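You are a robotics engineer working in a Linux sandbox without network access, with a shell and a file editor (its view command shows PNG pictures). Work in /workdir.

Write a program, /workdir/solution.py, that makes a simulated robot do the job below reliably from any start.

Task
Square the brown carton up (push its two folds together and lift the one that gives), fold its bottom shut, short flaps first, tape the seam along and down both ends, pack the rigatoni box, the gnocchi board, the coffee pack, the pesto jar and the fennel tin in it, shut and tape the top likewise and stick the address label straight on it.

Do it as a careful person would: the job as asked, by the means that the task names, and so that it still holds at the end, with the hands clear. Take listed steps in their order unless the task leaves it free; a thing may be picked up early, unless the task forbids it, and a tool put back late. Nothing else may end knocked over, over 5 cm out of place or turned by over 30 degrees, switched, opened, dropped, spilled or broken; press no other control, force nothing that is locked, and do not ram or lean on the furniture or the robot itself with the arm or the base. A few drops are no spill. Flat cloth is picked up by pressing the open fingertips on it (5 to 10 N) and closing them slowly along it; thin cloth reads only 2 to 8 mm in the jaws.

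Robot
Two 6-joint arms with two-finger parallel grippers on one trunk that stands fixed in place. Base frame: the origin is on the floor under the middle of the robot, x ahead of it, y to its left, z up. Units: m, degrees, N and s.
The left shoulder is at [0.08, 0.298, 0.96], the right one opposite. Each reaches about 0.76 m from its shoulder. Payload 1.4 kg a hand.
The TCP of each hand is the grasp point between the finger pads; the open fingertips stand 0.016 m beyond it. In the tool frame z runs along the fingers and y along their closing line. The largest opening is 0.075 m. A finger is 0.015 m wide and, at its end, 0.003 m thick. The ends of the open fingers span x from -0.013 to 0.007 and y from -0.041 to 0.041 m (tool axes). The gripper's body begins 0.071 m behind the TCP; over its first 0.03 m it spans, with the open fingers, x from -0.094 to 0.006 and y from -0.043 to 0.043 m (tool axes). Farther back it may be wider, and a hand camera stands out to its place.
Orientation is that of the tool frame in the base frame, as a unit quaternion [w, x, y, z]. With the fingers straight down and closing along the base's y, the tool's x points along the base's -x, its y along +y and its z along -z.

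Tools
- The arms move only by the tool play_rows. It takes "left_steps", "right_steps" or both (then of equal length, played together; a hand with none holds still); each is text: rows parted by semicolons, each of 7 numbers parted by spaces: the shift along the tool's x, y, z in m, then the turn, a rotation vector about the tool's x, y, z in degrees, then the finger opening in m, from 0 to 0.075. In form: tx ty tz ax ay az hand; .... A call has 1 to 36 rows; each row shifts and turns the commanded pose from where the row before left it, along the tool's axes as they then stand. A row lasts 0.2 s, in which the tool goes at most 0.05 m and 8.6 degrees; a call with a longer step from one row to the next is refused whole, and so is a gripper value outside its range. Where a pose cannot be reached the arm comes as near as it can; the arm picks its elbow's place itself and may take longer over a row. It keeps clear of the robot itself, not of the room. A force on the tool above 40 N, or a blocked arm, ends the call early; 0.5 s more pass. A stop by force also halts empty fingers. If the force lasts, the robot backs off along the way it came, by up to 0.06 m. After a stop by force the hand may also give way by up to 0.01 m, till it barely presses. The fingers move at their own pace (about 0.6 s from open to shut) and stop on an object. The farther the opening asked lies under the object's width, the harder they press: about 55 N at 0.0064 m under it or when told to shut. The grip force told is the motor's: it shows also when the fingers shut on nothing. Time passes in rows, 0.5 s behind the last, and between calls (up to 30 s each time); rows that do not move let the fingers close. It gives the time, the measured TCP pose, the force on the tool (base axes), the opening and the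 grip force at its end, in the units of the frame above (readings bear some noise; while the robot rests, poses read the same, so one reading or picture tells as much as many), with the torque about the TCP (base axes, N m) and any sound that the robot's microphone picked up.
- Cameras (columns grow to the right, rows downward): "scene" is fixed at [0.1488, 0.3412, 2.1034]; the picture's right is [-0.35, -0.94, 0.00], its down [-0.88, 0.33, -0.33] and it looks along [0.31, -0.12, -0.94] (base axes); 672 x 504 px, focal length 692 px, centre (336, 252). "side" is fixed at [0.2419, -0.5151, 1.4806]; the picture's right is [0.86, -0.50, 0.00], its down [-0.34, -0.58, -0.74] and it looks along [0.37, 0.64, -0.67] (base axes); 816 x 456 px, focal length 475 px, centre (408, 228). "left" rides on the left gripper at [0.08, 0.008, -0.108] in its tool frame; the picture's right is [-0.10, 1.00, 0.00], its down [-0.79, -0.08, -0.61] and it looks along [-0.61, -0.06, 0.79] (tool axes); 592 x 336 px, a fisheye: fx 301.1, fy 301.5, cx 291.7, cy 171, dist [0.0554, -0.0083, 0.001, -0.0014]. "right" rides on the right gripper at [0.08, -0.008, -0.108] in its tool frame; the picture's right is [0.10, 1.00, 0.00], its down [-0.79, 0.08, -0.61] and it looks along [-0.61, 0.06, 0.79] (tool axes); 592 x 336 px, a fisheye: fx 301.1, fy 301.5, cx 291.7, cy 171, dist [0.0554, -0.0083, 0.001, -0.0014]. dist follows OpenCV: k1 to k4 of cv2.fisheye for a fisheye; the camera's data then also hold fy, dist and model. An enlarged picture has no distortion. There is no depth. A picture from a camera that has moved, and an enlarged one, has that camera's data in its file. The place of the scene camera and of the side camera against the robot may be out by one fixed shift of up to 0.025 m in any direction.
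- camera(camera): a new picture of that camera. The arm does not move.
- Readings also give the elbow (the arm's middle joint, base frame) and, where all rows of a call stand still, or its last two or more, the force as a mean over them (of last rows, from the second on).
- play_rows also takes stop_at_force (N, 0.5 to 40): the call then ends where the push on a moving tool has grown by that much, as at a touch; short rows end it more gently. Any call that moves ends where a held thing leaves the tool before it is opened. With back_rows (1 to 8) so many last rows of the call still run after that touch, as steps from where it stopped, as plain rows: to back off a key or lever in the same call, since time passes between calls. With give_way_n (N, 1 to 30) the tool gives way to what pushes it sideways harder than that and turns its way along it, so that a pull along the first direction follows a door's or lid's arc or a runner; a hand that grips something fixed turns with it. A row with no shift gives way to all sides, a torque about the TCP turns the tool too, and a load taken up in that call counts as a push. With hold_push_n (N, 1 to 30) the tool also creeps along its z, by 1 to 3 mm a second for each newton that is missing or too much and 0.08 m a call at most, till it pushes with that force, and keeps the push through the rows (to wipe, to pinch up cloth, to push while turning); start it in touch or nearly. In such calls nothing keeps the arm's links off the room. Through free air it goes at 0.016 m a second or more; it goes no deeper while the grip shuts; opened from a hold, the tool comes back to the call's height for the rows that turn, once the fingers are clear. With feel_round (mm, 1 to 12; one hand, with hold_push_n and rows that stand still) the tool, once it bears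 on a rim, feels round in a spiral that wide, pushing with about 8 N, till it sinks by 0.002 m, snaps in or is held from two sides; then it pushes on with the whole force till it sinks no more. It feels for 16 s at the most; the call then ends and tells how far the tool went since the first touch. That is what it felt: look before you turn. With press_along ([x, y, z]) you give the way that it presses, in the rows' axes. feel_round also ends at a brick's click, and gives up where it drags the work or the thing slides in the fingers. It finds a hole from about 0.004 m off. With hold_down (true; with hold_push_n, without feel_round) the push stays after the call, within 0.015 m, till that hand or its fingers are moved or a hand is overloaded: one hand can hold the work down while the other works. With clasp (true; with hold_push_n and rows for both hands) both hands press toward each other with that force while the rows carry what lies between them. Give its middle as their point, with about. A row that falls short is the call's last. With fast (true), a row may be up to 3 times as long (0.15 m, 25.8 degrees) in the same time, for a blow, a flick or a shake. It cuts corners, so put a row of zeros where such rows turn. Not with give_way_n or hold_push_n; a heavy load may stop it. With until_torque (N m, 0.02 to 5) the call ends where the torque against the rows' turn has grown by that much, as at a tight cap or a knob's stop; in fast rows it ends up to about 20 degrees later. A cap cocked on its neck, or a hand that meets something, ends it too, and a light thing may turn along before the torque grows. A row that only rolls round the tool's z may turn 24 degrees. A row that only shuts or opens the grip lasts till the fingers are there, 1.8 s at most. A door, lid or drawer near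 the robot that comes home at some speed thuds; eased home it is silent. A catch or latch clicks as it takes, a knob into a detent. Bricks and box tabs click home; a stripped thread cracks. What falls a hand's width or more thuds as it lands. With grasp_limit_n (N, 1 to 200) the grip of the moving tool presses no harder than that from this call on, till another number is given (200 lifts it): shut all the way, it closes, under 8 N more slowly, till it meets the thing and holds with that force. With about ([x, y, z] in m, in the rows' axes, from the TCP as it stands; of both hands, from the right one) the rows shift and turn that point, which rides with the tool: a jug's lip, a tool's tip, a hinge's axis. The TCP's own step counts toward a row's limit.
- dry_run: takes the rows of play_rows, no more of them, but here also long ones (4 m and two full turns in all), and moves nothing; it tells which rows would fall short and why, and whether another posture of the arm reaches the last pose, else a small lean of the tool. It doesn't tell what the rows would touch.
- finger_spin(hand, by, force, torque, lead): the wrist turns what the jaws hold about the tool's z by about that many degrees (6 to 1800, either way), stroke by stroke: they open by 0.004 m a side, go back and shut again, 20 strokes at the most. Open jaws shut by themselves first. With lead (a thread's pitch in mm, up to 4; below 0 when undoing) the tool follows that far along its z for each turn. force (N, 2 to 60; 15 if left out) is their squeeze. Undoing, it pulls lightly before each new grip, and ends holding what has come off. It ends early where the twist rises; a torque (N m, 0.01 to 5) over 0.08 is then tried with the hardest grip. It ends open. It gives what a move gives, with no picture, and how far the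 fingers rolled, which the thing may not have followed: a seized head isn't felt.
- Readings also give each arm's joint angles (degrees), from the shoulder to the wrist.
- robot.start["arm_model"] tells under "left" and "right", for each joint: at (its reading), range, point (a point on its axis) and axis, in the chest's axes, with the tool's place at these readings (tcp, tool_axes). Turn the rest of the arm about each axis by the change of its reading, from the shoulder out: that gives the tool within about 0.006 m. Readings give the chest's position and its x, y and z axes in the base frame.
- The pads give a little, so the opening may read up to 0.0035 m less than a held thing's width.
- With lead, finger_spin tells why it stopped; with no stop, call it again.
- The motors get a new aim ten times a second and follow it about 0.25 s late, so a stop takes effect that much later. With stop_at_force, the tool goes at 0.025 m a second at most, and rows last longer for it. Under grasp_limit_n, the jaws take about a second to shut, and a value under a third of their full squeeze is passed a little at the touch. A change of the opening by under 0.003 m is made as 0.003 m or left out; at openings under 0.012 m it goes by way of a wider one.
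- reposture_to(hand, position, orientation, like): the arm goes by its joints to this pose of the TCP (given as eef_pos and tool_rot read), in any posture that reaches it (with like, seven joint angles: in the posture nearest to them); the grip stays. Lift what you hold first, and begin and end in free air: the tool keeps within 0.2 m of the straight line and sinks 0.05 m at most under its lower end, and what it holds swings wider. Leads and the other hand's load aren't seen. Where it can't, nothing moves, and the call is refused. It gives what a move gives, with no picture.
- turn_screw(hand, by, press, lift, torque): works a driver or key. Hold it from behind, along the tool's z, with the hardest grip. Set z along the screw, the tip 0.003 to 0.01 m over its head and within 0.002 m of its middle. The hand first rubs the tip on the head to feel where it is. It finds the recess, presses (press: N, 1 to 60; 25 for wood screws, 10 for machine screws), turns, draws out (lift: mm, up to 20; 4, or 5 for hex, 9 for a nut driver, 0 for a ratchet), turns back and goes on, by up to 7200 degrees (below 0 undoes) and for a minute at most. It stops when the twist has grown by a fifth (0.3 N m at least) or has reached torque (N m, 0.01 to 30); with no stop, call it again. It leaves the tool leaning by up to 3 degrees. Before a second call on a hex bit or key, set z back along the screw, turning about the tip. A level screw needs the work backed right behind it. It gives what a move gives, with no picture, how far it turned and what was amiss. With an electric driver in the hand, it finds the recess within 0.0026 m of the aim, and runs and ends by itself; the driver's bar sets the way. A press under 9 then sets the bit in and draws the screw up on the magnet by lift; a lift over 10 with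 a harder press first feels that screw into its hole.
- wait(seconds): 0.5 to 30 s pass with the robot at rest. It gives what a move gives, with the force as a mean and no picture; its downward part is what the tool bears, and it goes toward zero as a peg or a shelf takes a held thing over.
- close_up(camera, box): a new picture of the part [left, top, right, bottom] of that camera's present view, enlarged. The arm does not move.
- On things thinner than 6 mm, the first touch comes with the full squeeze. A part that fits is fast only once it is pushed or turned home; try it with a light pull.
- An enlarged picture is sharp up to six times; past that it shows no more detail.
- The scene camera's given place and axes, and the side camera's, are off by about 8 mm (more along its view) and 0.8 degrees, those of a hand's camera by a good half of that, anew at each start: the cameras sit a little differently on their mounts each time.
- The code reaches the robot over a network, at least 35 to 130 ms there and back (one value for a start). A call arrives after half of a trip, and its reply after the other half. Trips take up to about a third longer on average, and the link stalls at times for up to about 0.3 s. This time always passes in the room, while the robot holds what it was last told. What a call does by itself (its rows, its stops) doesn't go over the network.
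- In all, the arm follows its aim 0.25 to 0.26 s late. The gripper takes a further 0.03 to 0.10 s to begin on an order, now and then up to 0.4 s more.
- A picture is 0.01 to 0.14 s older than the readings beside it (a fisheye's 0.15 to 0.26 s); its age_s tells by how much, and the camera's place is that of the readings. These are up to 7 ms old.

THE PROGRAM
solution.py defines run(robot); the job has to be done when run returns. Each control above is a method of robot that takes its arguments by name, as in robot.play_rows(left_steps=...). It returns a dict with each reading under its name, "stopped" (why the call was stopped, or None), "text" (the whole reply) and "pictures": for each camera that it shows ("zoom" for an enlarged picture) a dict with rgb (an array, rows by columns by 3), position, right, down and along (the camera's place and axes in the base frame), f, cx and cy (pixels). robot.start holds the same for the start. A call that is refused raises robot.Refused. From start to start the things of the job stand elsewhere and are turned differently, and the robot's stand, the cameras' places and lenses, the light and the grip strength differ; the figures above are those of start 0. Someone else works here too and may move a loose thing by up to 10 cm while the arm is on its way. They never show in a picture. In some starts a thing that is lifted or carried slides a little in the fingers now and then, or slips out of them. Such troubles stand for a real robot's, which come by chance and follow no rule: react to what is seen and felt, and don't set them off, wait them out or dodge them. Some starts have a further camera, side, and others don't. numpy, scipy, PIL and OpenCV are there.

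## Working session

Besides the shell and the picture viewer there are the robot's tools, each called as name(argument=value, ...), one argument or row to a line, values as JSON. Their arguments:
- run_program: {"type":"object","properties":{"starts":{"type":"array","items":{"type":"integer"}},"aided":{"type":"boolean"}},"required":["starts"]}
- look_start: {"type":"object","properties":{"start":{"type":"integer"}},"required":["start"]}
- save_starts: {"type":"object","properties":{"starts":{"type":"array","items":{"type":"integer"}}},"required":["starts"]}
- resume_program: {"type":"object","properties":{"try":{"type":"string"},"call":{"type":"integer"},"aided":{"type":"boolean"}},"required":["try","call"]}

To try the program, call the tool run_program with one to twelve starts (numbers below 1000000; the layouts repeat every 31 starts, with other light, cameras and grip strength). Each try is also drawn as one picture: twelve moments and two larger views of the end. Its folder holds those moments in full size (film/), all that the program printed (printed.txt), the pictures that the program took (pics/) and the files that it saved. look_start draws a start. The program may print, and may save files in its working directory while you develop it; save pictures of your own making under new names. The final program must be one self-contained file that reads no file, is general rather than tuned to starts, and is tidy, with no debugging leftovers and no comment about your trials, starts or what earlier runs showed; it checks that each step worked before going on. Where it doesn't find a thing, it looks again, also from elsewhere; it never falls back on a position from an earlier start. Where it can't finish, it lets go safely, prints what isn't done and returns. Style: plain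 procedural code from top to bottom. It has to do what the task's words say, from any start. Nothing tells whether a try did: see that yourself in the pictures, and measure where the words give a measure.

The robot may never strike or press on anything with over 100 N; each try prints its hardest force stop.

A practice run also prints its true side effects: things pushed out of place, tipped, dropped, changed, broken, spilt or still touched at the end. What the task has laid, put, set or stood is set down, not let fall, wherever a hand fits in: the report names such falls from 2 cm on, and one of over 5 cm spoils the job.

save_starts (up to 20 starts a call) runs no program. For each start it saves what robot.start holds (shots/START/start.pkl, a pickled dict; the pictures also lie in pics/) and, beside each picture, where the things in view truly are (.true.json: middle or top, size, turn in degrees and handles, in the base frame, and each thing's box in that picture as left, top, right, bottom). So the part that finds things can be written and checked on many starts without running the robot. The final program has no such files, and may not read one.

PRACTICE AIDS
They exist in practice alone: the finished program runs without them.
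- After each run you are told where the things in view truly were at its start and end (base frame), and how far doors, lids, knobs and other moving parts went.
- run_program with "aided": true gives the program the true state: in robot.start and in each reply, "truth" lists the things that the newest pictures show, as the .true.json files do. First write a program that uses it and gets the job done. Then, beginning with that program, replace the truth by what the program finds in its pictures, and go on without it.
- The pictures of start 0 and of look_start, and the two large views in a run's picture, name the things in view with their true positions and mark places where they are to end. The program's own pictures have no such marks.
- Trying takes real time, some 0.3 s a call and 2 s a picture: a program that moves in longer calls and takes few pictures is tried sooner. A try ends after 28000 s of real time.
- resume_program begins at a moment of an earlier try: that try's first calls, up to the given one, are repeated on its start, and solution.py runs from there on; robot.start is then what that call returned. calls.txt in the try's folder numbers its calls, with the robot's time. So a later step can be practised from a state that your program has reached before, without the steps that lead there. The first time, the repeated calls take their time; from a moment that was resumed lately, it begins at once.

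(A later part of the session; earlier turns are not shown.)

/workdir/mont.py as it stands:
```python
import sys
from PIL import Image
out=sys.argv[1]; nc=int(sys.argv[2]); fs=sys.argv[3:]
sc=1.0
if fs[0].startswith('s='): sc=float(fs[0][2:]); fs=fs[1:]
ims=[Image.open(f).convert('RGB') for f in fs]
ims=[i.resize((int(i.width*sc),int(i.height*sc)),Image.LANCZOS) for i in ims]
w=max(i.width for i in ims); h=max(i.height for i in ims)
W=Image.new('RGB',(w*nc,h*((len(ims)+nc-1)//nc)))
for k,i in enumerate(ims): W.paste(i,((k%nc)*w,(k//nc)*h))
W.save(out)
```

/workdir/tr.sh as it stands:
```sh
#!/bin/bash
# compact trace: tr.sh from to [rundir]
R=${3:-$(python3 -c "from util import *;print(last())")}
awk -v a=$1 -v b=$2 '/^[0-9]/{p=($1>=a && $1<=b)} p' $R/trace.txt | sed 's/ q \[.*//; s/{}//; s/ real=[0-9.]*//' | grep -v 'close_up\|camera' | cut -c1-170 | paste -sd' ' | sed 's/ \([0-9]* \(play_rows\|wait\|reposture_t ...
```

run_program(
  starts=[9,0,3,18,28,14],
  aided=true,
)

```text
start 9: the program ran to its end; ended at 200 s after 113 calls; force stops 0; side effects: none; picture: runs/049_start9/film.png
truly, at the start (base frame, m): brown carton middle [0.41, -0.045, 0.742], turned -90.0 degrees; rigatoni box middle [0.591, 0.324, 0.761], turned 10.0 degrees; brown carton inside top [0.36, -0.045, 0.828], turned -90.0 degrees; gnocchi board middle [0.455, 0.44, 0.748], turned 12.0 degrees; coffee pack middle [0.386, 0.341, 0.76], turned -20.0 degrees; pesto jar middle [0.605, 0.144, 0.766], turned 67.0 degrees; fennel tin middle [0.623, 0.008, 0.76], turned -145.0 degrees; address label middle [0.635, -0.3, 0.815], turned -90.0 degrees; red tape gun middle [0.439, -0.466, 0.769], turned 10.0 degrees; brown carton right bottom flap middle [0.315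, -0.25, 0.745], turned to -0.0 degrees (shut 90.0, open 0.0); brown carton back bottom flap middle [0.311, -0.215, 0.752], turned to 0.0 degrees (shut 90.0, open 0.0); brown carton left bottom flap middle [0.315, -0.01, 0.749], turned to 0.0 degrees (shut 90.0, open 0.0); brown carton right wall middle [0.41, -0.25, 0.745], turned to 2.0 degrees (shut 90.0, open 0.0); brown carton left wall middle [0.41, -0.01, 0.749], turned to 2.0 degrees (shut 90.0, open 0.0); brown carton back wall middle [0.41, -0.215, 0.752], turned to 178.0 degrees (shut 90.0, open 0.0); brown carton front bottom flap middle [0.311, -0.045, 0.742], turned to 0.0 degrees (shut 90.0, open 0.0)
truly, at the end (base frame, m): brown carton middle [0.324, -0.136, 0.881], turned 40.0 degrees; rigatoni box middle [0.591, 0.324, 0.761], turned 10.0 degrees; brown carton inside top [0.268, -0.07, 0.931], turned 40.0 degrees; gnocchi board middle [0.455, 0.44, 0.748], turned 12.0 degrees; coffee pack middle [0.386, 0.341, 0.76], turned -20.0 degrees; pesto jar middle [0.605, 0.144, 0.766], turned 67.0 degrees; fennel tin middle [0.623, 0.008, 0.76], turned -145.0 degrees; address label middle [0.635, -0.3, 0.815], turned -90.0 degrees; brown carton front bottom flap middle [0.327, -0.14, 0.98], turned to -6.0 degrees (shut 90.0, open 0.0); brown carton back bottom flap middle [0.34, 0.036, 0.98], turned to -2.7 degrees (shut 90.0, open 0.0); brown carton left bottom flap middle [0.245, -0.129, 0.976], turned to 7.1 degrees (shut 90.0, open 0.0); brown carton right bottom flap middle [0.423, 0.027, 0.976], turned to 4.3 degrees (shut 90.0, open 0.0); brown carton back wall middle [0.341, 0.035, 0.881], turned to 137.0 degrees (shut 90.0, open 0.0); brown carton left wall middle [0.239, -0.128, 0.881], turned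 to 43.0 degrees (shut 90.0, open 0.0); brown carton right wall middle [0.426, 0.027, 0.881], turned to 43.0 degrees (shut 90.0, open 0.0); brown carton front top flap middle [0.327, -0.14, 0.783], turned to -7.5 degrees (shut 90.0, open 0.0)
truly, parts that move: brown carton right bottom flap turns from 90 (shut) to 0 (open) degrees: -0 at the start, -0 to 21.1 on the way, 4.3 at the end; brown carton back bottom flap turns from 90 (shut) to 0 (open) degrees: 0 at the start, -16.4 to 0 on the way, -2.7 at the end; brown carton left bottom flap turns from 90 (shut) to 0 (open) degrees: 0 at the start, 0 to 22.8 on the way, 7.1 at the end; brown carton right wall turns from 90 (shut) to 0 (open) degrees: 2 at the start, 2 to 133.6 on the way, 43 at the end; brown carton left wall turns from 90 (shut) to 0 (open) degrees: 2 at the start, 2 to 133.6 on the way, 43 at the end; brown carton back wall turns from 90 (shut) to 0 (open) degrees: 178 at the start, 46.4 to 178 on the way, 137 at the end; brown carton front bottom flap turns from 90 (shut) to 0 (open) degrees: 0 at the start, -20.5 to 0.4 on the way, -6 at the end; brown carton back top flap turns from 90 (shut) to 0 (open) degrees: 0 at the start, 0 to 3.8 on the way, 1.3 at the end

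start 0: the program ran to its end; ended at 123 s after 76 calls; force stops 0; side effects: none; picture: runs/049_start0/film.png
truly, at the start (base frame, m): brown carton middle [0.51, 0.055, 0.742], turned -90.0 degrees; rigatoni box middle [0.392, 0.335, 0.761], turned -127.0 degrees; brown carton inside top [0.46, 0.055, 0.828], turned -90.0 degrees; gnocchi board middle [0.677, 0.38, 0.748], turned -179.0 degrees; coffee pack middle [0.508, 0.471, 0.76], turned 57.0 degrees; pesto jar middle [0.547, 0.235, 0.766], turned -143.0 degrees; fennel tin middle [0.698, 0.462, 0.76], turned 166.0 degrees; address label middle [0.735, -0.2, 0.815], turned -90.0 degrees; brown carton front bottom flap middle [0.411, 0.055, 0.742], turned to 0.0 degrees (shut 90.0, open 0.0); brown carton back bottom flap middle [0.411, -0.115, 0.752], turned to 0.0 degrees (shut 90.0, open 0.0); brown carton left bottom flap middle [0.415, 0.09, 0.749], turned to 0.0 degrees (shut 90.0, open 0.0); brown carton right bottom flap middle [0.415, -0.15, 0.745], turned to -0.0 degrees (shut 90.0, open 0.0); brown carton back wall middle [0.51, -0.115, 0.752], turned to 178.0 degrees (shut 90.0, open 0.0); brown carton left wall middle [0.51, 0.09, 0.749], turned to 2.0 degrees (shut 90.0, open 0.0); brown carton right wall middle [0.51, -0.15, 0.745], turned to 2.0 degrees (shut 90.0, open 0.0); brown carton front top flap middle [0.609, 0.055, 0.742], turned to 0.0 degrees (shut 90.0, open 0.0)
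truly, at the end (base frame, m): brown carton middle [0.519, 0.088, 0.742], turned -92.0 degrees; rigatoni box middle [0.392, 0.335, 0.761], turned -127.0 degrees; brown carton inside top [0.47, 0.089, 0.828], turned -92.0 degrees; gnocchi board middle [0.677, 0.38, 0.748], turned -179.0 degrees; coffee pack middle [0.508, 0.471, 0.76], turned 57.0 degrees; pesto jar middle [0.546, 0.257, 0.766], turned -145.0 degrees; fennel tin middle [0.698, 0.462, 0.76], turned 166.0 degrees; address label middle [0.735, -0.2, 0.815], turned -90.0 degrees; brown carton left bottom flap middle [0.426, 0.138, 0.788], turned to -0.0 degrees (shut 90.0, open 0.0); brown carton back bottom flap middle [0.416, -0.056, 0.831], turned to 0.1 degrees (shut 90.0, open 0.0); brown carton right bottom flap middle [0.418, -0.103, 0.785], turned to -0.0 degrees (shut 90.0, open 0.0); brown carton left wall middle [0.521, 0.135, 0.788], turned to 30.2 degrees (shut 90.0, open 0.0); brown carton front bottom flap middle [0.42, 0.091, 0.742], turned to 0.3 degrees (shut 90.0, open 0.0); brown carton back wall middle [0.515, -0.059, 0.831], turned to 149.8 degrees (shut 90.0, open 0.0); brown carton right wall middle [0.513, -0.107, 0.785], turned to 30.2 degrees (shut 90.0, open 0.0); red tape gun middle [0.539, -0.366, 0.769], turned 10.0 degrees
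truly, parts that move: brown carton front bottom flap turns from 90 (shut) to 0 (open) degrees: 0 at the start, 0 to 0.3 on the way, 0.3 at the end; brown carton back bottom flap turns from 90 (shut) to 0 (open) degrees: 0 at the start, 0 to 0.1 on the way, 0.1 at the end; brown carton left bottom flap turns from 90 (shut) to 0 (open) degrees: 0 at the start, 0 to 0 on the way, -0 at the end; brown carton right bottom flap turns from 90 (shut) to 0 (open) degrees: -0 at the start, -0 to -0 on the way, -0 at the end; brown carton back wall turns from 90 (shut) to 0 (open) degrees: 178 at the start, 55 to 178 on the way, 149.8 at the end; brown carton left wall turns from 90 (shut) to 0 (open) degrees: 2 at the start, 2 to 125 on the way, 30.2 at the end; brown carton right wall turns from 90 (shut) to 0 (open) degrees: 2 at the start, 2 to 125 on the way, 30.2 at the end; brown carton front top flap turns from 90 (shut) to 0 (open) degrees: 0 at the start, 0 to 0.2 on the way, 0.2 at the end

start 3: the program ran to its end; ended at 88 s after 59 calls; force stops 1, the hardest at 43 N; side effects: none; picture: runs/049_start3/film.png
truly, at the start (base frame, m): rigatoni box middle [0.389, 0.36, 0.761], turned 102.0 degrees; brown carton inside top [0.446, -0.006, 0.828], turned -100.0 degrees; gnocchi board middle [0.657, 0.364, 0.748], turned 31.0 degrees; coffee pack middle [0.524, 0.454, 0.76], turned -57.0 degrees; pesto jar middle [0.6, 0.185, 0.766], turned -52.0 degrees; fennel tin middle [0.737, 0.151, 0.76], turned 175.0 degrees; address label middle [0.764, -0.175, 0.815], turned -126.0 degrees; brown carton back bottom flap middle [0.369, -0.165, 0.752], turned to 0.0 degrees (shut 90.0, open 0.0); brown carton front bottom flap middle [0.398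, 0.002, 0.742], turned to 0.0 degrees (shut 90.0, open 0.0); brown carton left bottom flap middle [0.408, 0.036, 0.749], turned to 0.0 degrees (shut 90.0, open 0.0); brown carton right bottom flap middle [0.367, -0.201, 0.745], turned to -0.0 degrees (shut 90.0, open 0.0); brown carton back wall middle [0.467, -0.182, 0.752], turned to 178.0 degrees (shut 90.0, open 0.0); brown carton left wall middle [0.501, 0.02, 0.749], turned to 2.0 degrees (shut 90.0, open 0.0); brown carton right wall middle [0.461, -0.217, 0.745], turned to 2.0 degrees (shut 90.0, open 0.0); brown carton back top flap middle [0.564, -0.199, 0.752], turned to 0.0 degrees (shut 90.0, open 0.0); brown carton front top flap middle [0.593, -0.031, 0.742], turned to 0.0 degrees (shut 90.0, open 0.0)
truly, at the end (base frame, m): brown carton middle [0.511, 0.054, 0.742], turned -101.0 degrees; rigatoni box middle [0.389, 0.36, 0.761], turned 102.0 degrees; brown carton inside top [0.463, 0.064, 0.828], turned -101.0 degrees; gnocchi board middle [0.657, 0.364, 0.748], turned 31.0 degrees; coffee pack middle [0.524, 0.454, 0.76], turned -57.0 degrees; pesto jar middle [0.601, 0.185, 0.766], turned -51.0 degrees; fennel tin middle [0.737, 0.151, 0.76], turned 175.0 degrees; address label middle [0.764, -0.175, 0.815], turned -126.0 degrees; brown carton back wall middle [0.483, -0.086, 0.837], turned to 147.5 degrees (shut 90.0, open 0.0); brown carton back bottom flap middle [0.386, -0.067, 0.837], turned to 0.0 degrees (shut 90.0, open 0.0); brown carton right wall middle [0.473, -0.135, 0.788], turned to 32.5 degrees (shut 90.0, open 0.0); brown carton back top flap middle [0.58, -0.106, 0.837], turned to 0.0 degrees (shut 90.0, open 0.0); brown carton right bottom flap middle [0.38, -0.116, 0.788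], turned to -0.0 degrees (shut 90.0, open 0.0); brown carton right top flap middle [0.566, -0.153, 0.788], turned to 0.4 degrees (shut 90.0, open 0.0); brown carton left wall middle [0.521, 0.102, 0.791], turned to 32.5 degrees (shut 90.0, open 0.0); brown carton left bottom flap middle [0.428, 0.121, 0.791], turned to 0.0 degrees (shut 90.0, open 0.0)
truly, parts that move: brown carton back bottom flap turns from 90 (shut) to 0 (open) degrees: 0 at the start, 0 to 0 on the way, 0 at the end; brown carton front bottom flap turns from 90 (shut) to 0 (open) degrees: 0 at the start, 0 to 0 on the way, 0 at the end; brown carton left bottom flap turns from 90 (shut) to 0 (open) degrees: 0 at the start, 0 to 0 on the way, 0 at the end; brown carton right bottom flap turns from 90 (shut) to 0 (open) degrees: -0 at the start, -0 to -0 on the way, -0 at the end; brown carton back wall turns from 90 (shut) to 0 (open) degrees: 178 at the start, 98.3 to 178 on the way, 147.5 at the end; brown carton left wall turns from 90 (shut) to 0 (open) degrees: 2 at the start, 2 to 81.7 on the way, 32.5 at the end; brown carton right wall turns from 90 (shut) to 0 (open) degrees: 2 at the start, 2 to 81.7 on the way, 32.5 at the end; brown carton back top flap turns from 90 (shut) to 0 (open) degrees: 0 at the start, 0 to 0 on the way, 0 at the end

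start 18: the program ran to its end; ended at 90 s after 59 calls; force stops 1, the hardest at 44 N; side effects: none; picture: runs/049_start18/film.png
truly, at the start (base frame, m): brown carton middle [0.36, -0.045, 0.742], turned -90.0 degrees; rigatoni box middle [0.329, 0.349, 0.761], turned -4.0 degrees; brown carton inside top [0.31, -0.045, 0.828], turned -90.0 degrees; gnocchi board middle [0.406, 0.44, 0.748], turned -10.0 degrees; coffee pack middle [0.46, 0.283, 0.76], turned 2.0 degrees; pesto jar middle [0.551, 0.265, 0.766], turned -76.0 degrees; fennel tin middle [0.335, 0.117, 0.76], turned -124.0 degrees; address label middle [0.585, -0.3, 0.815], turned -90.0 degrees; brown carton left bottom flap middle [0.265, -0.01, 0.749], turned to 0.0 degrees (shut 90.0, open 0.0); brown carton front bottom flap middle [0.261, -0.045, 0.742], turned to 0.0 degrees (shut 90.0, open 0.0); brown carton left wall middle [0.36, -0.01, 0.749], turned to 2.0 degrees (shut 90.0, open 0.0); brown carton back bottom flap middle [0.261, -0.215, 0.752], turned to 0.0 degrees (shut 90.0, open 0.0); brown carton left top flap middle [0.455, -0.01, 0.749], turned to 0.0 degrees (shut 90.0, open 0.0); brown carton back wall middle [0.36, -0.215, 0.752], turned to 178.0 degrees (shut 90.0, open 0.0); brown carton front top flap middle [0.459, -0.045, 0.742], turned to 0.0 degrees (shut 90.0, open 0.0); brown carton right bottom flap middle [0.265, -0.25, 0.745], turned to -0.0 degrees (shut 90.0, open 0.0)
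truly, at the end (base frame, m): rigatoni box middle [0.329, 0.349, 0.761], turned -4.0 degrees; brown carton inside top [0.298, -0.032, 0.828], turned -92.0 degrees; gnocchi board middle [0.406, 0.44, 0.748], turned -10.0 degrees; coffee pack middle [0.46, 0.283, 0.76], turned 2.0 degrees; pesto jar middle [0.551, 0.265, 0.766], turned -76.0 degrees; fennel tin middle [0.313, 0.135, 0.76], turned -121.0 degrees; address label middle [0.585, -0.3, 0.815], turned -90.0 degrees; brown carton left wall middle [0.349, 0.001, 0.749], turned to 2.0 degrees (shut 90.0, open 0.0); brown carton left bottom flap middle [0.254, 0.004, 0.749], turned to -0.1 degrees (shut 90.0, open 0.0); brown carton left top flap middle [0.444, -0.002, 0.749], turned to -0.1 degrees (shut 90.0, open 0.0); brown carton front bottom flap middle [0.249, -0.031, 0.742], turned to 0.4 degrees (shut 90.0, open 0.0); brown carton front top flap middle [0.447, -0.037, 0.742], turned to 0.3 degrees (shut 90.0, open 0.0); brown carton back wall middle [0.342, -0.204, 0.752], turned to 178.0 degrees (shut 90.0, open 0.0); brown carton right wall middle [0.341, -0.239, 0.745], turned to 2.0 degrees (shut 90.0, open 0.0); brown carton right bottom flap middle [0.246, -0.236, 0.745], turned to -0.0 degrees (shut 90.0, open 0.0); brown carton back bottom flap middle [0.244, -0.201, 0.751], turned to 0.4 degrees (shut 90.0, open 0.0)
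truly, parts that move: brown carton left bottom flap turns from 90 (shut) to 0 (open) degrees: 0 at the start, -0.1 to 0.5 on the way, -0.1 at the end; brown carton front bottom flap turns from 90 (shut) to 0 (open) degrees: 0 at the start, -0.5 to 0.4 on the way, 0.4 at the end; brown carton left wall turns from 90 (shut) to 0 (open) degrees: 2 at the start, 2 to 2 on the way, 2 at the end; brown carton back bottom flap turns from 90 (shut) to 0 (open) degrees: 0 at the start, 0 to 0.8 on the way, 0.4 at the end; brown carton left top flap turns from 90 (shut) to 0 (open) degrees: 0 at the start, -0.1 to 0.4 on the way, -0.1 at the end; brown carton back wall turns from 90 (shut) to 0 (open) degrees: 178 at the start, 178 to 178 on the way, 178 at the end; brown carton front top flap turns from 90 (shut) to 0 (open) degrees: 0 at the start, -0.3 to 0.3 on the way, 0.3 at the end; brown carton right bottom flap turns from 90 (shut) to 0 (open) degrees: -0 at the start, -0.5 to -0 on the way, -0 at the end

start 28: the program ran to its end; ended at 102 s after 65 calls; force stops 1, the hardest at 55 N; side effects: none; picture: runs/049_start28/film.png
truly, at the start (base frame, m): brown carton middle [0.377, 0.035, 0.742], turned -62.0 degrees; rigatoni box middle [0.656, 0.341, 0.761], turned 91.0 degrees; brown carton inside top [0.333, 0.012, 0.828], turned -62.0 degrees; gnocchi board middle [0.353, 0.26, 0.748], turned -65.0 degrees; coffee pack middle [0.578, 0.114, 0.76], turned -71.0 degrees; pesto jar middle [0.508, 0.337, 0.766], turned -14.0 degrees; fennel tin middle [0.504, 0.448, 0.76], turned -93.0 degrees; address label middle [0.725, -0.209, 0.815], turned -85.0 degrees; brown carton front bottom flap middle [0.289, -0.011, 0.742], turned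 to 0.0 degrees (shut 90.0, open 0.0); brown carton left bottom flap middle [0.276, 0.022, 0.749], turned to 0.0 degrees (shut 90.0, open 0.0); brown carton back bottom flap middle [0.368, -0.162, 0.752], turned to 0.0 degrees (shut 90.0, open 0.0); brown carton left wall middle [0.36, 0.066, 0.749], turned to 2.0 degrees (shut 90.0, open 0.0); brown carton right bottom flap middle [0.387, -0.191, 0.745], turned to -0.0 degrees (shut 90.0, open 0.0); brown carton back wall middle [0.455, -0.116, 0.752], turned to 178.0 degrees (shut 90.0, open 0.0); brown carton left top flap middle [0.445, 0.11, 0.749], turned to 0.0 degrees (shut 90.0, open 0.0); brown carton right wall middle [0.472, -0.147, 0.745], turned to 2.0 degrees (shut 90.0, open 0.0)
truly, at the end (base frame, m): rigatoni box middle [0.656, 0.341, 0.761], turned 91.0 degrees; brown carton inside top [0.317, 0.022, 0.829], turned -62.0 degrees; gnocchi board middle [0.349, 0.265, 0.748], turned -64.0 degrees; coffee pack middle [0.578, 0.114, 0.76], turned -71.0 degrees; pesto jar middle [0.508, 0.337, 0.766], turned -14.0 degrees; fennel tin middle [0.504, 0.448, 0.76], turned -93.0 degrees; address label middle [0.725, -0.209, 0.815], turned -85.0 degrees; brown carton left wall middle [0.345, 0.077, 0.749], turned to 2.0 degrees (shut 90.0, open 0.0); brown carton left bottom flap middle [0.261, 0.033, 0.749], turned to 0.3 degrees (shut 90.0, open 0.0); brown carton left top flap middle [0.429, 0.121, 0.749], turned to 0.3 degrees (shut 90.0, open 0.0); brown carton front bottom flap middle [0.273, 0.0, 0.742], turned to 0.0 degrees (shut 90.0, open 0.0); brown carton front top flap middle [0.449, 0.091, 0.742], turned to 0.0 degrees (shut 90.0, open 0.0); brown carton right wall middle [0.456, -0.136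, 0.744], turned to 2.0 degrees (shut 90.0, open 0.0); brown carton back wall middle [0.44, -0.105, 0.751], turned to 178.0 degrees (shut 90.0, open 0.0); brown carton right top flap middle [0.54, -0.092, 0.744], turned to -0.0 degrees (shut 90.0, open 0.0); brown carton right bottom flap middle [0.372, -0.18, 0.744], turned to 0.0 degrees (shut 90.0, open 0.0)
truly, parts that move: brown carton front bottom flap turns from 90 (shut) to 0 (open) degrees: 0 at the start, -0.2 to 0 on the way, 0 at the end; brown carton left bottom flap turns from 90 (shut) to 0 (open) degrees: 0 at the start, 0 to 0.3 on the way, 0.3 at the end; brown carton back bottom flap turns from 90 (shut) to 0 (open) degrees: 0 at the start, 0 to 0 on the way, 0 at the end; brown carton left wall turns from 90 (shut) to 0 (open) degrees: 2 at the start, 2 to 2 on the way, 2 at the end; brown carton right bottom flap turns from 90 (shut) to 0 (open) degrees: -0 at the start, -0.3 to -0 on the way, 0 at the end; brown carton back wall turns from 90 (shut) to 0 (open) degrees: 178 at the start, 178 to 178 on the way, 178 at the end; brown carton left top flap turns from 90 (shut) to 0 (open) degrees: 0 at the start, 0 to 0.4 on the way, 0.3 at the end; brown carton right wall turns from 90 (shut) to 0 (open) degrees: 2 at the start, 2 to 2 on the way, 2 at the end

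start 14: the program ran to its end; ended at 98 s after 64 calls; force stops 0; side effects: none; picture: runs/049_start14/film.png
truly, at the start (base frame, m): brown carton middle [0.474, 0.041, 0.742], turned -84.0 degrees; rigatoni box middle [0.462, 0.321, 0.761], turned -91.0 degrees; brown carton inside top [0.425, 0.036, 0.828], turned -84.0 degrees; gnocchi board middle [0.69, 0.194, 0.748], turned -21.0 degrees; coffee pack middle [0.657, 0.316, 0.76], turned -80.0 degrees; pesto jar middle [0.467, 0.461, 0.766], turned -75.0 degrees; fennel tin middle [0.559, 0.473, 0.76], turned 50.0 degrees; address label middle [0.818, -0.253, 0.815], turned -104.0 degrees; brown carton front bottom flap middle [0.376, 0.032, 0.742], turned to 0.0 degrees (shut 90.0, open 0.0); brown carton left bottom flap middle [0.376, 0.067, 0.749], turned to 0.0 degrees (shut 90.0, open 0.0); brown carton back bottom flap middle [0.392, -0.138, 0.752], turned to 0.0 degrees (shut 90.0, open 0.0); brown carton right bottom flap middle [0.4, -0.172, 0.745], turned to -0.0 degrees (shut 90.0, open 0.0); brown carton left wall middle [0.471, 0.076, 0.749], turned to 2.0 degrees (shut 90.0, open 0.0); brown carton back wall middle [0.491, -0.128, 0.752], turned to 178.0 degrees (shut 90.0, open 0.0); brown carton right wall middle [0.494, -0.163, 0.745], turned to 2.0 degrees (shut 90.0, open 0.0); brown carton left top flap middle [0.565, 0.085, 0.749], turned to 0.0 degrees (shut 90.0, open 0.0)
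truly, at the end (base frame, m): brown carton middle [0.466, 0.253, 0.742], turned -86.0 degrees; rigatoni box middle [0.46, 0.437, 0.761], turned -86.0 degrees; brown carton inside top [0.417, 0.25, 0.828], turned -86.0 degrees; gnocchi board middle [0.69, 0.194, 0.748], turned -21.0 degrees; coffee pack middle [0.657, 0.316, 0.76], turned -80.0 degrees; pesto jar middle [0.465, 0.525, 0.766], turned -71.0 degrees; fennel tin middle [0.559, 0.473, 0.76], turned 50.0 degrees; address label middle [0.818, -0.253, 0.815], turned -104.0 degrees; brown carton back bottom flap middle [0.378, 0.098, 0.827], turned to 0.2 degrees (shut 90.0, open 0.0); brown carton left bottom flap middle [0.369, 0.293, 0.786], turned to 0.0 degrees (shut 90.0, open 0.0); brown carton back wall middle [0.476, 0.104, 0.827], turned to 151.4 degrees (shut 90.0, open 0.0); brown carton left wall middle [0.463, 0.299, 0.786], turned to 28.6 degrees (shut 90.0, open 0.0); brown carton front bottom flap middle [0.368, 0.246, 0.742], turned to 0.1 degrees (shut 90.0, open 0.0); brown carton right bottom flap middle [0.385, 0.052, 0.783], turned to -0.0 degrees (shut 90.0, open 0.0); brown carton left top flap middle [0.558, 0.306, 0.786], turned to 0.0 degrees (shut 90.0, open 0.0); brown carton back top flap middle [0.575, 0.111, 0.827], turned to 0.2 degrees (shut 90.0, open 0.0)
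truly, parts that move: brown carton front bottom flap turns from 90 (shut) to 0 (open) degrees: 0 at the start, 0 to 0.1 on the way, 0.1 at the end; brown carton left bottom flap turns from 90 (shut) to 0 (open) degrees: 0 at the start, 0 to 0 on the way, 0 at the end; brown carton back bottom flap turns from 90 (shut) to 0 (open) degrees: 0 at the start, 0 to 0.2 on the way, 0.2 at the end; brown carton right bottom flap turns from 90 (shut) to 0 (open) degrees: -0 at the start, -0 to -0 on the way, -0 at the end; brown carton left wall turns from 90 (shut) to 0 (open) degrees: 2 at the start, 2 to 87.5 on the way, 28.6 at the end; brown carton back wall turns from 90 (shut) to 0 (open) degrees: 178 at the start, 92.5 to 178 on the way, 151.4 at the end; brown carton right wall turns from 90 (shut) to 0 (open) degrees: 2 at the start, 2 to 87.5 on the way, 41.3 at the end; brown carton left top flap turns from 90 (shut) to 0 (open) degrees: 0 at the start, 0 to 0 on the way, 0 at the end
```

```bash
cd /workdir; for s in 9 0 3 18 28 14; do echo "== $s"; cut -c1-200 runs/049_start$s/log.txt | grep -v '^ *File\|^ *\^\|^Traceback\|^    '; done
```

```text
== 9
cal [-5.816  0.548  0.   ] -0.2 [array([ 0.3,  0.3,  0.2,  0.8,  1. , -1.5]), array([ 0.3,  0.8, -0.1,  0.7,  0.8, -1.5])]
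survey 0.22000000000000014 5 Find(p=array([ 0.631, -0.3  ,  0.815]), yaw=np.float64(-1.8318679906315083e-15), score=1.6201839447021484) Find(p=array([ 0.471, -0.448,  0.792]), yaw=np.float64(10.0), sc
MARK survey call 50 t 68.2
  peek 55 push rw=5
  peek 59 over rw=134
LOC 64 [ 0.405 -0.061] h -1 off [1. 9.] [78.  0.  0.  0.  0.] sup 0.66 err [1. 3. 2.] 0 | rw=76
MARK square call 64 t 103.1
  peek 69 hang rw=86
LOC 76 [ 0.414 -0.039] h 2 off [-6.  1.] [86.  1. -0.  1. -1.] sup 0.70 err [0. 1. 0.] 0 | rw=86
MARK stand call 76 t 125.1
  peek 86 lean bbf=-2 fbf=-7 lbf=8 rbf=7 rw=55
  peek 107 near bbf=-2 btf=4 fbf=-12 lbf=7 rbf=3 rtf=-2 rw=11
LOC 113 None | bbf=-3 fbf=-6 ftf=-8 lbf=7 rbf=4 rw=43
<run_path>.Unfinished: fold

END 113 199.6
== 0
cal [-2.194  1.245  0.   ] -0.2 [array([ 0.4,  0.3, -0.2, -0.6,  1.1, -1.2]), array([-0.4,  0.2, -0.3,  1.2, -1.4, -1.8])]
survey 0.32500000000000023 5 Find(p=array([ 0.734, -0.2  ,  0.815]), yaw=np.float64(-5.329070518200751e-15), score=1.6743137836456299) Find(p=array([ 0.571, -0.347,  0.792]), yaw=np.float64(11.0), sco
MARK survey call 50 t 66.3
  peek 55 push rw=5
  peek 59 over rw=125
LOC 64 [0.513 0.078] h -2 off [ 5. 48.] [86.  0. -0. -1.  0.] sup 0.42 err [-1. 32.  8.] 0 | rw=64
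MARK square call 64 t 100.4
  peek 69 hang rw=30
LOC 76 None | rw=30
<run_path>.Unfinished: stand

EASED right 55 square_up [ 0.51 -0.06  0.91] [ 35.  72.  14. 101. 120.  43.] 17deg 0mm
EASED right 56 square_up [ 0.51 -0.02  0.9 ] [ 38.  74.  14. 101. 120.  46.] 21deg 0mm
EASED left 56 square_up [0.51 0.33 0.88] [-15.  76.  14. 102.  52. -18.] 18deg 0mm
EASED right 57 square_up [0.51 0.03 0.86] [ 42.  78.  14.  99. 119.  51.] 26deg 0mm
EASED right 59 square_up [0.51 0.02 0.86] [ 41.  78.  14. 100. 120.  50.] 25deg 0mm
EASED left 60 watch [0.51 0.33 0.88] [-15.  76.  14. 101.  54. -19.] 17deg 0mm
EASED right 60 watch [ 0.5  -0.18  0.98] [ 20.  61.  14. 100. 109.  21.] 16deg 0mm
END 76 122.8
== 3
cal [-11.566   1.251   0.   ] 0.3 [array([-0.6,  0.2,  0.2,  2.9, -1.3,  0.5]), array([-0.5, -0.5,  0.8,  1.6, -2.6, -3.2])]
survey 0.3150000000000002 5 Find(p=array([ 0.753, -0.173,  0.815]), yaw=np.float64(-36.0), score=1.7647430896759033) Find(p=array([ 0.564, -0.397,  0.792]), yaw=np.float64(10.0), score=1.5877265930175
MARK survey call 50 t 62.5
  peek 55 push rw=5
!! 58 stopped in row 5 (right hand): the force on the tool passed its limit at 43 N (the readings are from after the stop); the commanded pose is now the measured one stopped in row 5 (right hand): th
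  peek 59 STOP rw=36
bot)
<run_path>.Stopped: stopped in row 5 (right hand): the force on the tool passed its limit at 43 N (the readings are from after the stop); the commanded pose is now the measured one

EASED right 55 square_up [ 0.47 -0.12  0.91] [ 30.  70.  14. 105. 120.  50.] 21deg 0mm
EASED right 56 square_up [ 0.47 -0.11  0.91] [ 31.  71.  14. 105. 121.  51.] 21deg 0mm
EASED left 56 square_up [0.54 0.25 0.88] [ -5.  76.  14.  98.  55. -19.] 14deg 0mm
EASED right 57 square_up [ 0.48 -0.07  0.89] [ 35.  74.  14. 104. 120.  55.] 20deg 0mm
END 59 88.3
== 18
cal [ 2.13  -1.319  0.   ] -0.2 [array([ 0.2, -0.2,  0. , -1.5,  0.9,  3.6]), array([-0.4,  0.3, -0.8,  0.6, -0.5, -0.5])]
survey 0.1800000000000001 5 Find(p=array([ 0.589, -0.302,  0.815]), yaw=np.float64(5.162537064506978e-15), score=1.7027029991149902) Find(p=array([ 0.436, -0.462,  0.792]), yaw=np.float64(8.0), score=
MARK survey call 52 t 73.6
  peek 57 push rw=2
!! 58 stopped in row 23 (left hand): the force on the tool passed its limit at 44 N (the readings are from after the stop); the commanded pose is now the measured one stopped in row 23 (left hand): th
  peek 59 STOP rw=2
<run_path>.Stopped: stopped in row 23 (left hand): the force on the tool passed its limit at 44 N (the readings are from after the stop); the commanded pose is now the measured one

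END 59 90.2
== 28
cal [-11.445  -0.897   0.   ] -1.0 [array([ 0.4, -0.2,  0.1,  1.8,  1. ,  0. ]), array([-0.1, -0.4,  0.5,  2.4,  0.7,  1.3])]
survey 0.21500000000000014 5 Find(p=array([ 0.715, -0.213,  0.815]), yaw=np.float64(4.0), score=1.6192028522491455) Find(p=array([ 0.468, -0.399,  0.792]), yaw=np.float64(11.0), score=1.31854534149169
MARK survey call 58 t 85.5
  peek 63 push rw=2
!! 64 stopped in row 21 (left hand): the force on the tool passed its limit at 55 N (the readings are from after the stop); the commanded pose is now the measured one stopped in row 21 (left hand): th
  peek 65 STOP rw=2
<run_path>.Stopped: stopped in row 21 (left hand): the force on the tool passed its limit at 55 N (the readings are from after the stop); the commanded pose is now the measured one

END 65 101.6
== 14
cal [-6.808 -2.549  0.   ] -0.6 [array([ 0.2,  0.5, -0.2,  1.3,  0. ,  3.9]), array([-0.2,  0. ,  0. ,  1.8, -0.1, -1.2])]
survey 0.3700000000000003 5 Find(p=array([ 0.812, -0.259,  0.815]), yaw=np.float64(-14.0), score=1.6797298192977905) Find(p=array([ 0.618, -0.403,  0.792]), yaw=np.float64(9.0), score=1.30966567993164
MARK survey call 50 t 63.5
  peek 55 push rw=4
  peek 59 over rw=41
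LOC 64 None | 
<run_path>.Unfinished: sq

EASED right 55 square_up [ 0.48 -0.07  0.91] [ 36.  70.  14.  99. 119.  37.] 15deg 0mm
EASED right 56 square_up [ 0.48 -0.06  0.91] [ 37.  71.  14. 100. 120.  38.] 16deg 0mm
EASED right 57 square_up [0.47 0.02 0.85] [ 44.  78.  14.  97. 119.  46.] 16deg 0mm
EASED right 59 square_up [ 0.48 -0.05  0.91] [ 38.  72.  14. 101. 121.  39.] 16deg 0mm
END 64 97.9
```

```bash
cd /workdir; ls runs/049_start9/*.png; python3 mont.py v/m.png 3 s=0.65 runs/049_start9/p0*push.png runs/049_start9/p0*over.png runs/049_start0/p0*over.png runs/049_start3/p0*push.png runs/049_start3/p0*STOP.png runs/049_start14/p0*over.png runs/049_start18/p0*push.png runs/049_start18/p0*STOP.png runs/049_start28/p0*push.png; for s in 18 28 3; do echo == $s; ./tr.sh 51 66 runs/049_start$s | cut -c1-330; done
```

```text
runs/049_start9/film.png
runs/049_start9/p054_push.png
runs/049_start9/p058_over.png
runs/049_start9/p068_hang.png
runs/049_start9/p085_lean.png
runs/049_start9/p106_near.png
== 18
51 t=73.6 r cmd [0.341 -0.453 0.916] err [-2 2 -0] rot [0 -0 -0] F [-4 0 -1] w 0.0750
53 t=78.3 l cmd [0.363 0.085 0.841] err [1 1 -0] rot [0 -1 -0] F [-4 4 -0] w 0.0000 r cmd [0.361 -0.352 0.843] err [-1 -0 0] rot [-0 0 0] F [-5 0 0] w 0.0000
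54 t=80.2 l cmd [0.363 0.085 0.747] err [1 -0 1] rot [-0 -0 0] F [-0 0 2] w 0.0000 r cmd [0.361 -0.352 0.743] err [-1 -1 1] rot [-0 0 0] F [-1 -0 2] w 0.0000
55 t=81.2 l cmd [0.363 0.081 0.741] err [-1 3 -2] rot [1 -0 -0] ff [-0 -0 -4] F [-5 4 2] w 0.0000
56 t=84.7 l cmd [0.363 0.081 0.741] err [-7 -5 3] rot [-1 2 -0] ff [-0 -28 -4] F [0 20 -0] w 0.0000 r cmd [0.361 -0.341 0.752] err [-1 14 -2] rot [4 0 0] ff [0 28 -0] F [-0 -22 -1] w 0.0000
58 t=90.2 l cmd [0.363 0.051 0.747] err [-10 52 -10] rot [16 2 -0] ff [-0 -4 0] F [0 2 6] w 0.0000 r cmd [0.365 -0.183 0.901] err [-18 -86 41] rot [-14 7 7] ff [0 3 -2] F [4 1 0] w 0.0000 !! stopped in row 23 (left hand): the force on the tool passed its limit at 44 N (the readings are from after the stop); the commanded pose is
== 28
51 t=73.3 r cmd [0.378 -0.407 0.916] err [-0 1 -1] rot [0 -0 -0] F [-4 0 -1] w 0.0750
53 t=75.8 r cmd [0.378 -0.327 0.916] err [1 1 -1] rot [0 -0 0] F [-4 -2 -0] w 0.0750
55 t=83.0 r cmd [0.381 -0.503 0.919] err [-1 -1 -0] rot [-0 0 0] F [-5 4 -1] w 0.0750
57 t=85.5 r cmd [0.384 -0.445 0.919] err [-0 -2 -1] rot [-1 0 0] F [0 -1 1] w 0.0750
59 t=90.1 l cmd [0.307 0.151 0.841] err [-0 1 0] rot [0 -0 -0] F [2 1 1] w 0.0000 r cmd [0.506 -0.238 0.843] err [-1 1 1] rot [0 0 -0] F [4 1 1] w 0.0000
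60 t=92.1 l cmd [0.307 0.151 0.747] err [0 1 1] rot [0 -0 -0] F [-1 0 2] w 0.0000 r cmd [0.506 -0.238 0.743] err [-0 1 2] rot [0 -0 -0] F [-1 -0 3] w 0.0000
61 t=93.2 l cmd [0.309 0.148 0.741] err [-1 3 -1] rot [1 0 -0] ff [0 -0 -4] F [-3 2 1] w 0.0000
62 t=96.6 l cmd [0.309 0.148 0.741] err [-2 -4 4] rot [-1 1 0] ff [13 -25 -4] F [-7 17 -2] w 0.0000 r cmd [0.501 -0.228 0.752] err [-2 17 -6] rot [5 1 0] ff [-13 25 -0] F [9 -19 -2] w 0.0000
64 t=101.6 l cmd [0.323 0.121 0.747] err [-36 48 -9] rot [20 12 -1] ff [2 -4 0] F [-1 -0 2] w 0.0000 r cmd [0.432 -0.086 0.901] err [38 -82 20] rot [-5 -0 3] ff [-1 3 -2] F [5 4 1] w 0.0000 !! stopped in row 21 (left hand): the force on the tool passed its limit at 55 N (the readings are from after the stop); the commanded pose 
== 3
51 t=70.6 l cmd [0.505 0.115 0.841] err [2 4 -0] rot [-0 -2 0] F [-10 3 -2] w 0.0000 r cmd [0.431 -0.315 0.843] err [1 1 -1] rot [0 -0 1] F [-6 -0 -0] w 0.0000
52 t=72.6 l cmd [0.505 0.115 0.747] err [0 2 0] rot [0 0 0] F [-11 3 1] w 0.0000 r cmd [0.431 -0.315 0.743] err [-0 1 2] rot [0 -0 0] F [1 -0 1] w 0.0000
53 t=73.6 l cmd [0.505 0.111 0.741] err [-1 3 -2] rot [1 0 -0] ff [-0 -0 -4] F [-10 4 2] w 0.0000
54 t=77.0 l cmd [0.505 0.111 0.741] err [-4 -11 2] rot [-3 1 0] ff [-5 -28 -4] F [-4 24 -1] w 0.0000 r cmd [0.433 -0.304 0.752] err [-1 14 -1] rot [4 1 -0] ff [5 28 -0] F [1 -21 -1] w 0.0000
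56 t=82.9 l cmd [0.499 0.082 0.747] err [3 10 -6] rot [3 -1 -0] ff [-1 -4 0] F [8 5 -2] w 0.0000 r cmd [0.462 -0.149 0.901] err [-8 -25 7] rot [3 -17 3] ff [1 3 -2] F [-0 -4 20] w 0.0000
57 t=86.7 l cmd [0.528 0.247 0.865] err [-0 -1 -5] rot [1 -13 1] F [-4 -1 -1] w 0.0000 r cmd [0.47 -0.106 0.885] err [-8 -36 17] rot [2 -16 4] ff [0 2 -2] F [-5 -8 24] w 0.0000
58 t=88.3 r cmd [0.48 -0.056 0.842] err [-16 -74 60] rot [-4 -13 8] ff [0 2 -2] F [-1 -1 2] w 0.0000 !! stopped in row 5 (right hand): the force on the tool passed its limit at 43 N (the readings are from after the stop); the commanded pose is now the measured one ['
```

View /workdir/v/m.png

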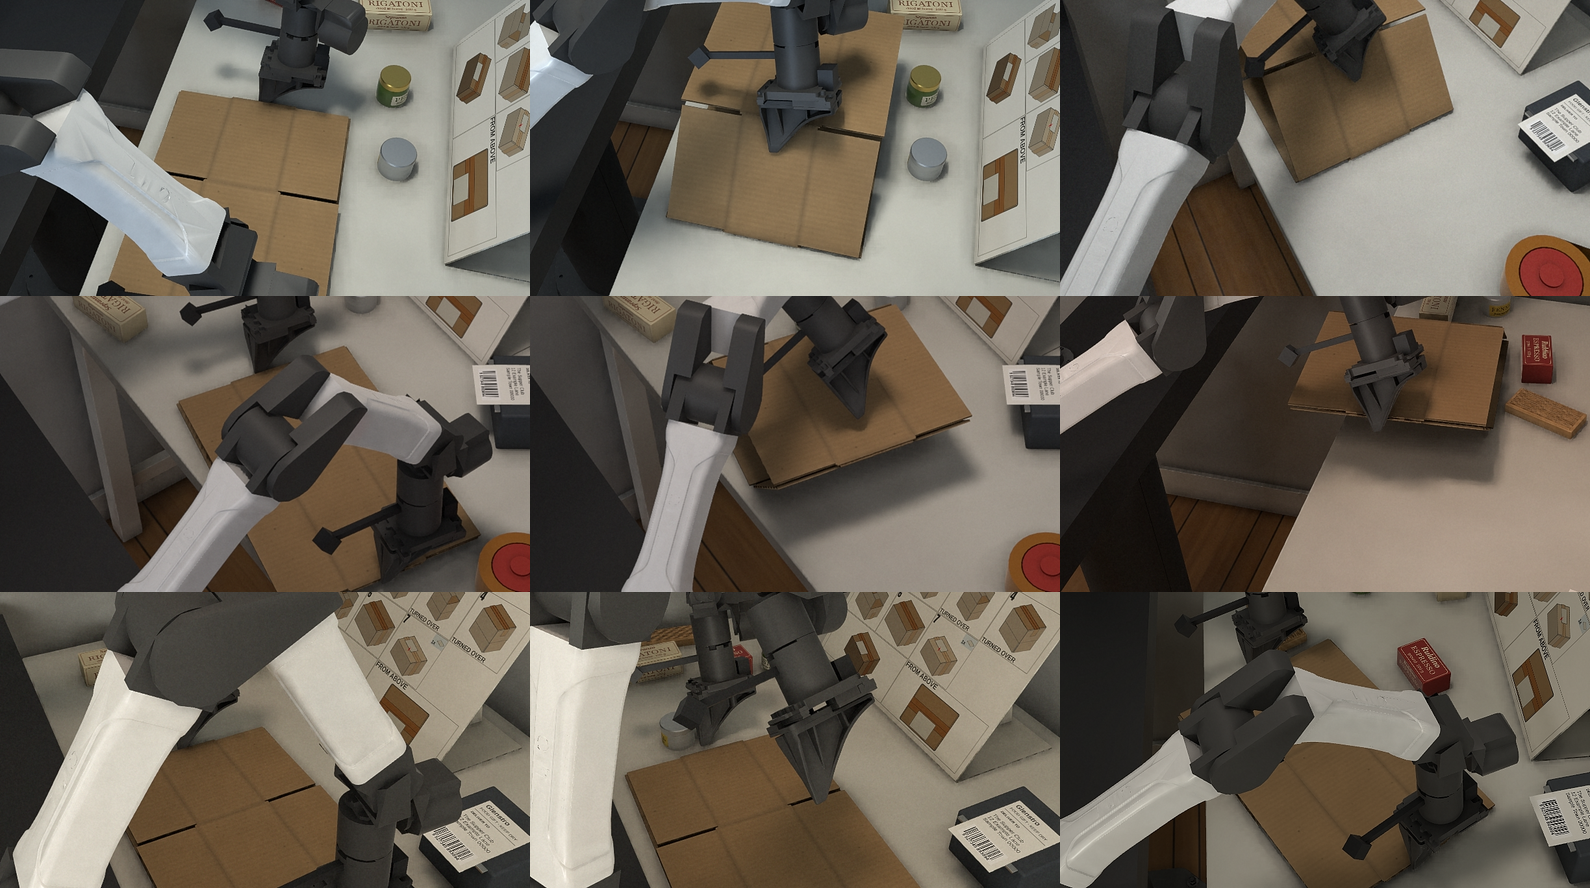

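```bash
cd /workdir; ./tr.sh 76 90 runs/049_start9 | cut -c1-300; python3 mont.py v/m.png 3 s=0.65 runs/049_start9/p068_hang.png runs/049_start9/p085_lean.png runs/049_start9/p106_near.png; ls runs/049_start9/film; grep -n "def on_short_flaps" -A22 job_old.py
```

```text
77 t=127.5 l cmd [0.408 0.14 0.983] err [-1 2 -1] rot [0 0 0] F [-4 0 -2] w 0.0596 r cmd [0.42 -0.217 0.983] err [-1 -3 1] rot [-1 -0 -0] F [-6 0 -3] w 0.0603
78 t=128.5 l cmd [0.409 0.105 0.983] err [-1 0 -2] rot [-0 0 -0] F [-5 2 -3] w 0.0596 r cmd [0.419 -0.182 0.983] err [-2 -1 1] rot [0 0 0] F [5 -0 1] w 0.0603
79 t=131.0 l cmd [0.412 0.033 0.936] err [-13 22 5] rot [4 2 -0] F [-7 15 16] w 0.0588 r cmd [0.416 -0.11 0.936] err [13 -21 8] rot [-4 -3 -2] F [5 -16 19] w 0.0599
80 t=132.6 l cmd [0.411 0.064 0.978] err [-2 4 -4] rot [1 1 0] F [0 0 -2] w 0.0596 r cmd [0.417 -0.141 0.978] err [2 -4 -2] rot [-1 0 -1] F [5 -1 -1] w 0.0603
81 t=134.8 l cmd [0.411 0.036 0.911] err [-10 -4 15] rot [-3 3 1] F [-6 12 21] w 0.0607 r cmd [0.416 -0.113 0.911] err [11 6 19] rot [4 -3 -2] F [1 -9 27] w 0.0603
82 t=137.0 l cmd [0.41 0.09 0.983] err [1 1 -0] rot [0 0 0] F [6 -2 3] w 0.0596 r cmd [0.418 -0.167 0.983] err [-1 -1 -1] rot [-1 0 -0] F [-0 1 -3] w 0.0603
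83 t=139.3 l cmd [0.486 0.104 0.997] err [-1 -1 0] rot [-0 0 -0] F [-3 -1 -1] w 0.0747 r cmd [0.496 -0.176 0.997] err [-2 1 1] rot [0 -0 0] F [2 -1 1] w 0.0751
84 t=142.4 l cmd [0.498 0.049 0.941] err [-6 12 -20] rot [4 4 2] ff [0 0 -9] F [-5 1 -1] w 0.0747 r cmd [0.504 -0.121 0.941] err [-6 -12 -17] rot [-5 2 -2] ff [0 0 -9] F [0 -0 2] w 0.0751
85 t=146.6 l cmd [0.463 0.048 0.946] err [-8 8 -32] rot [1 8 1] ff [0 0 -9] F [2 1 3] w 0.0126 r cmd [0.468 -0.122 0.946] err [-8 -6 -26] rot [-0 8 -2] ff [0 0 -9] F [-0 -0 3] w 0.0129
87 wait t=155.6 {'seconds': 8}
88 t=159.3 l cmd [0.483 0.049 0.981] err [-0 -0 -2] rot [0 -0 0] F [-0 -1 -3] w 0.0751 r cmd [0.488 -0.121 0.981] err [-1 -0 -1] rot [-0 -0 -0] F [1 1 -2] w 0.0751
89 t=161.6 l cmd [0.472 0.163 1.025] err [0 1 -2] rot [-0 0 0] F [-1 -1 -1] w 0.0751 r cmd [0.485 -0.236 1.025] err [-1 0 0] rot [-0 2 -1] F [-4 4 -2] w 0.0751
90 t=165.1 l cmd [0.32 -0.042 0.949] err [-11 2 -4] rot [0 2 -1] F [-8 2 -3] w 0.0000 r cmd [0.476 -0.037 1 ] err [15 3 8] rot [1 -5 0] F [4 1 2] w 0.0000
00_0s.png
01_14s.png
02_27s.png
03_49s.png
04_62s.png
05_73s.png
06_89s.png
07_109s.png
08_125s.png
09_156s.png
10_174s.png
11_200s.png
14:def on_short_flaps(box, angle, off=0.0):
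15-    """Both hands, with open fingers on the outside of the short flaps."""
16-    along, up = HALF_LONG - 0.05 * sin(angle) + (0.007 + off) * cos(angle), 0.05 * cos(angle) + 0.003 * sin(angle) - 0.0035
17-    return {h: tip(on(box, 0, s * along, up), box.F @ tool(-90 * s, ramp(angle, [60, 120], [32, 20])), 0.06)
18-            for h, s in SIDE.items()}
19-
20-
21-def astride(box, lean, gap, up, along=0.085, down=0.0):
22-    """Both hands astride the ends of the far long flap, with their inner fingertips over the short flaps."""
23-    L = box.F @ ry(-lean)
24-    return {h: tip(on(box, HALF_WIDE - 0.037 - 0.2 * max(up, 0), s * along, up) + (gap / 2 + 0.0015) * L @ X,
25-                   L @ tool(-90 * s, 60), gap, -down * Z) for h, s in SIDE.items()}
26-
27-
28-def on_long_flap(box, hand, angle, radius, along, off=0.0, push=ZERO):
29-    """The shut fingers on the outside of a long flap: the left hand's on the near one, the right's on the far one."""
30-    s = SIDE[hand]
31-    across = HALF_WIDE - radius * sin(angle) + (0.006 + off) * cos(angle)
32-    return tip(on(box, -s * across, along, radius * cos(angle) + (0.004 + off) * sin(angle)),
33-               box.F @ ry(-15) @ tool(-90 * s, 45), 0, box.F @ push)
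34-
35-
36-def fold_short_flaps(box):
```

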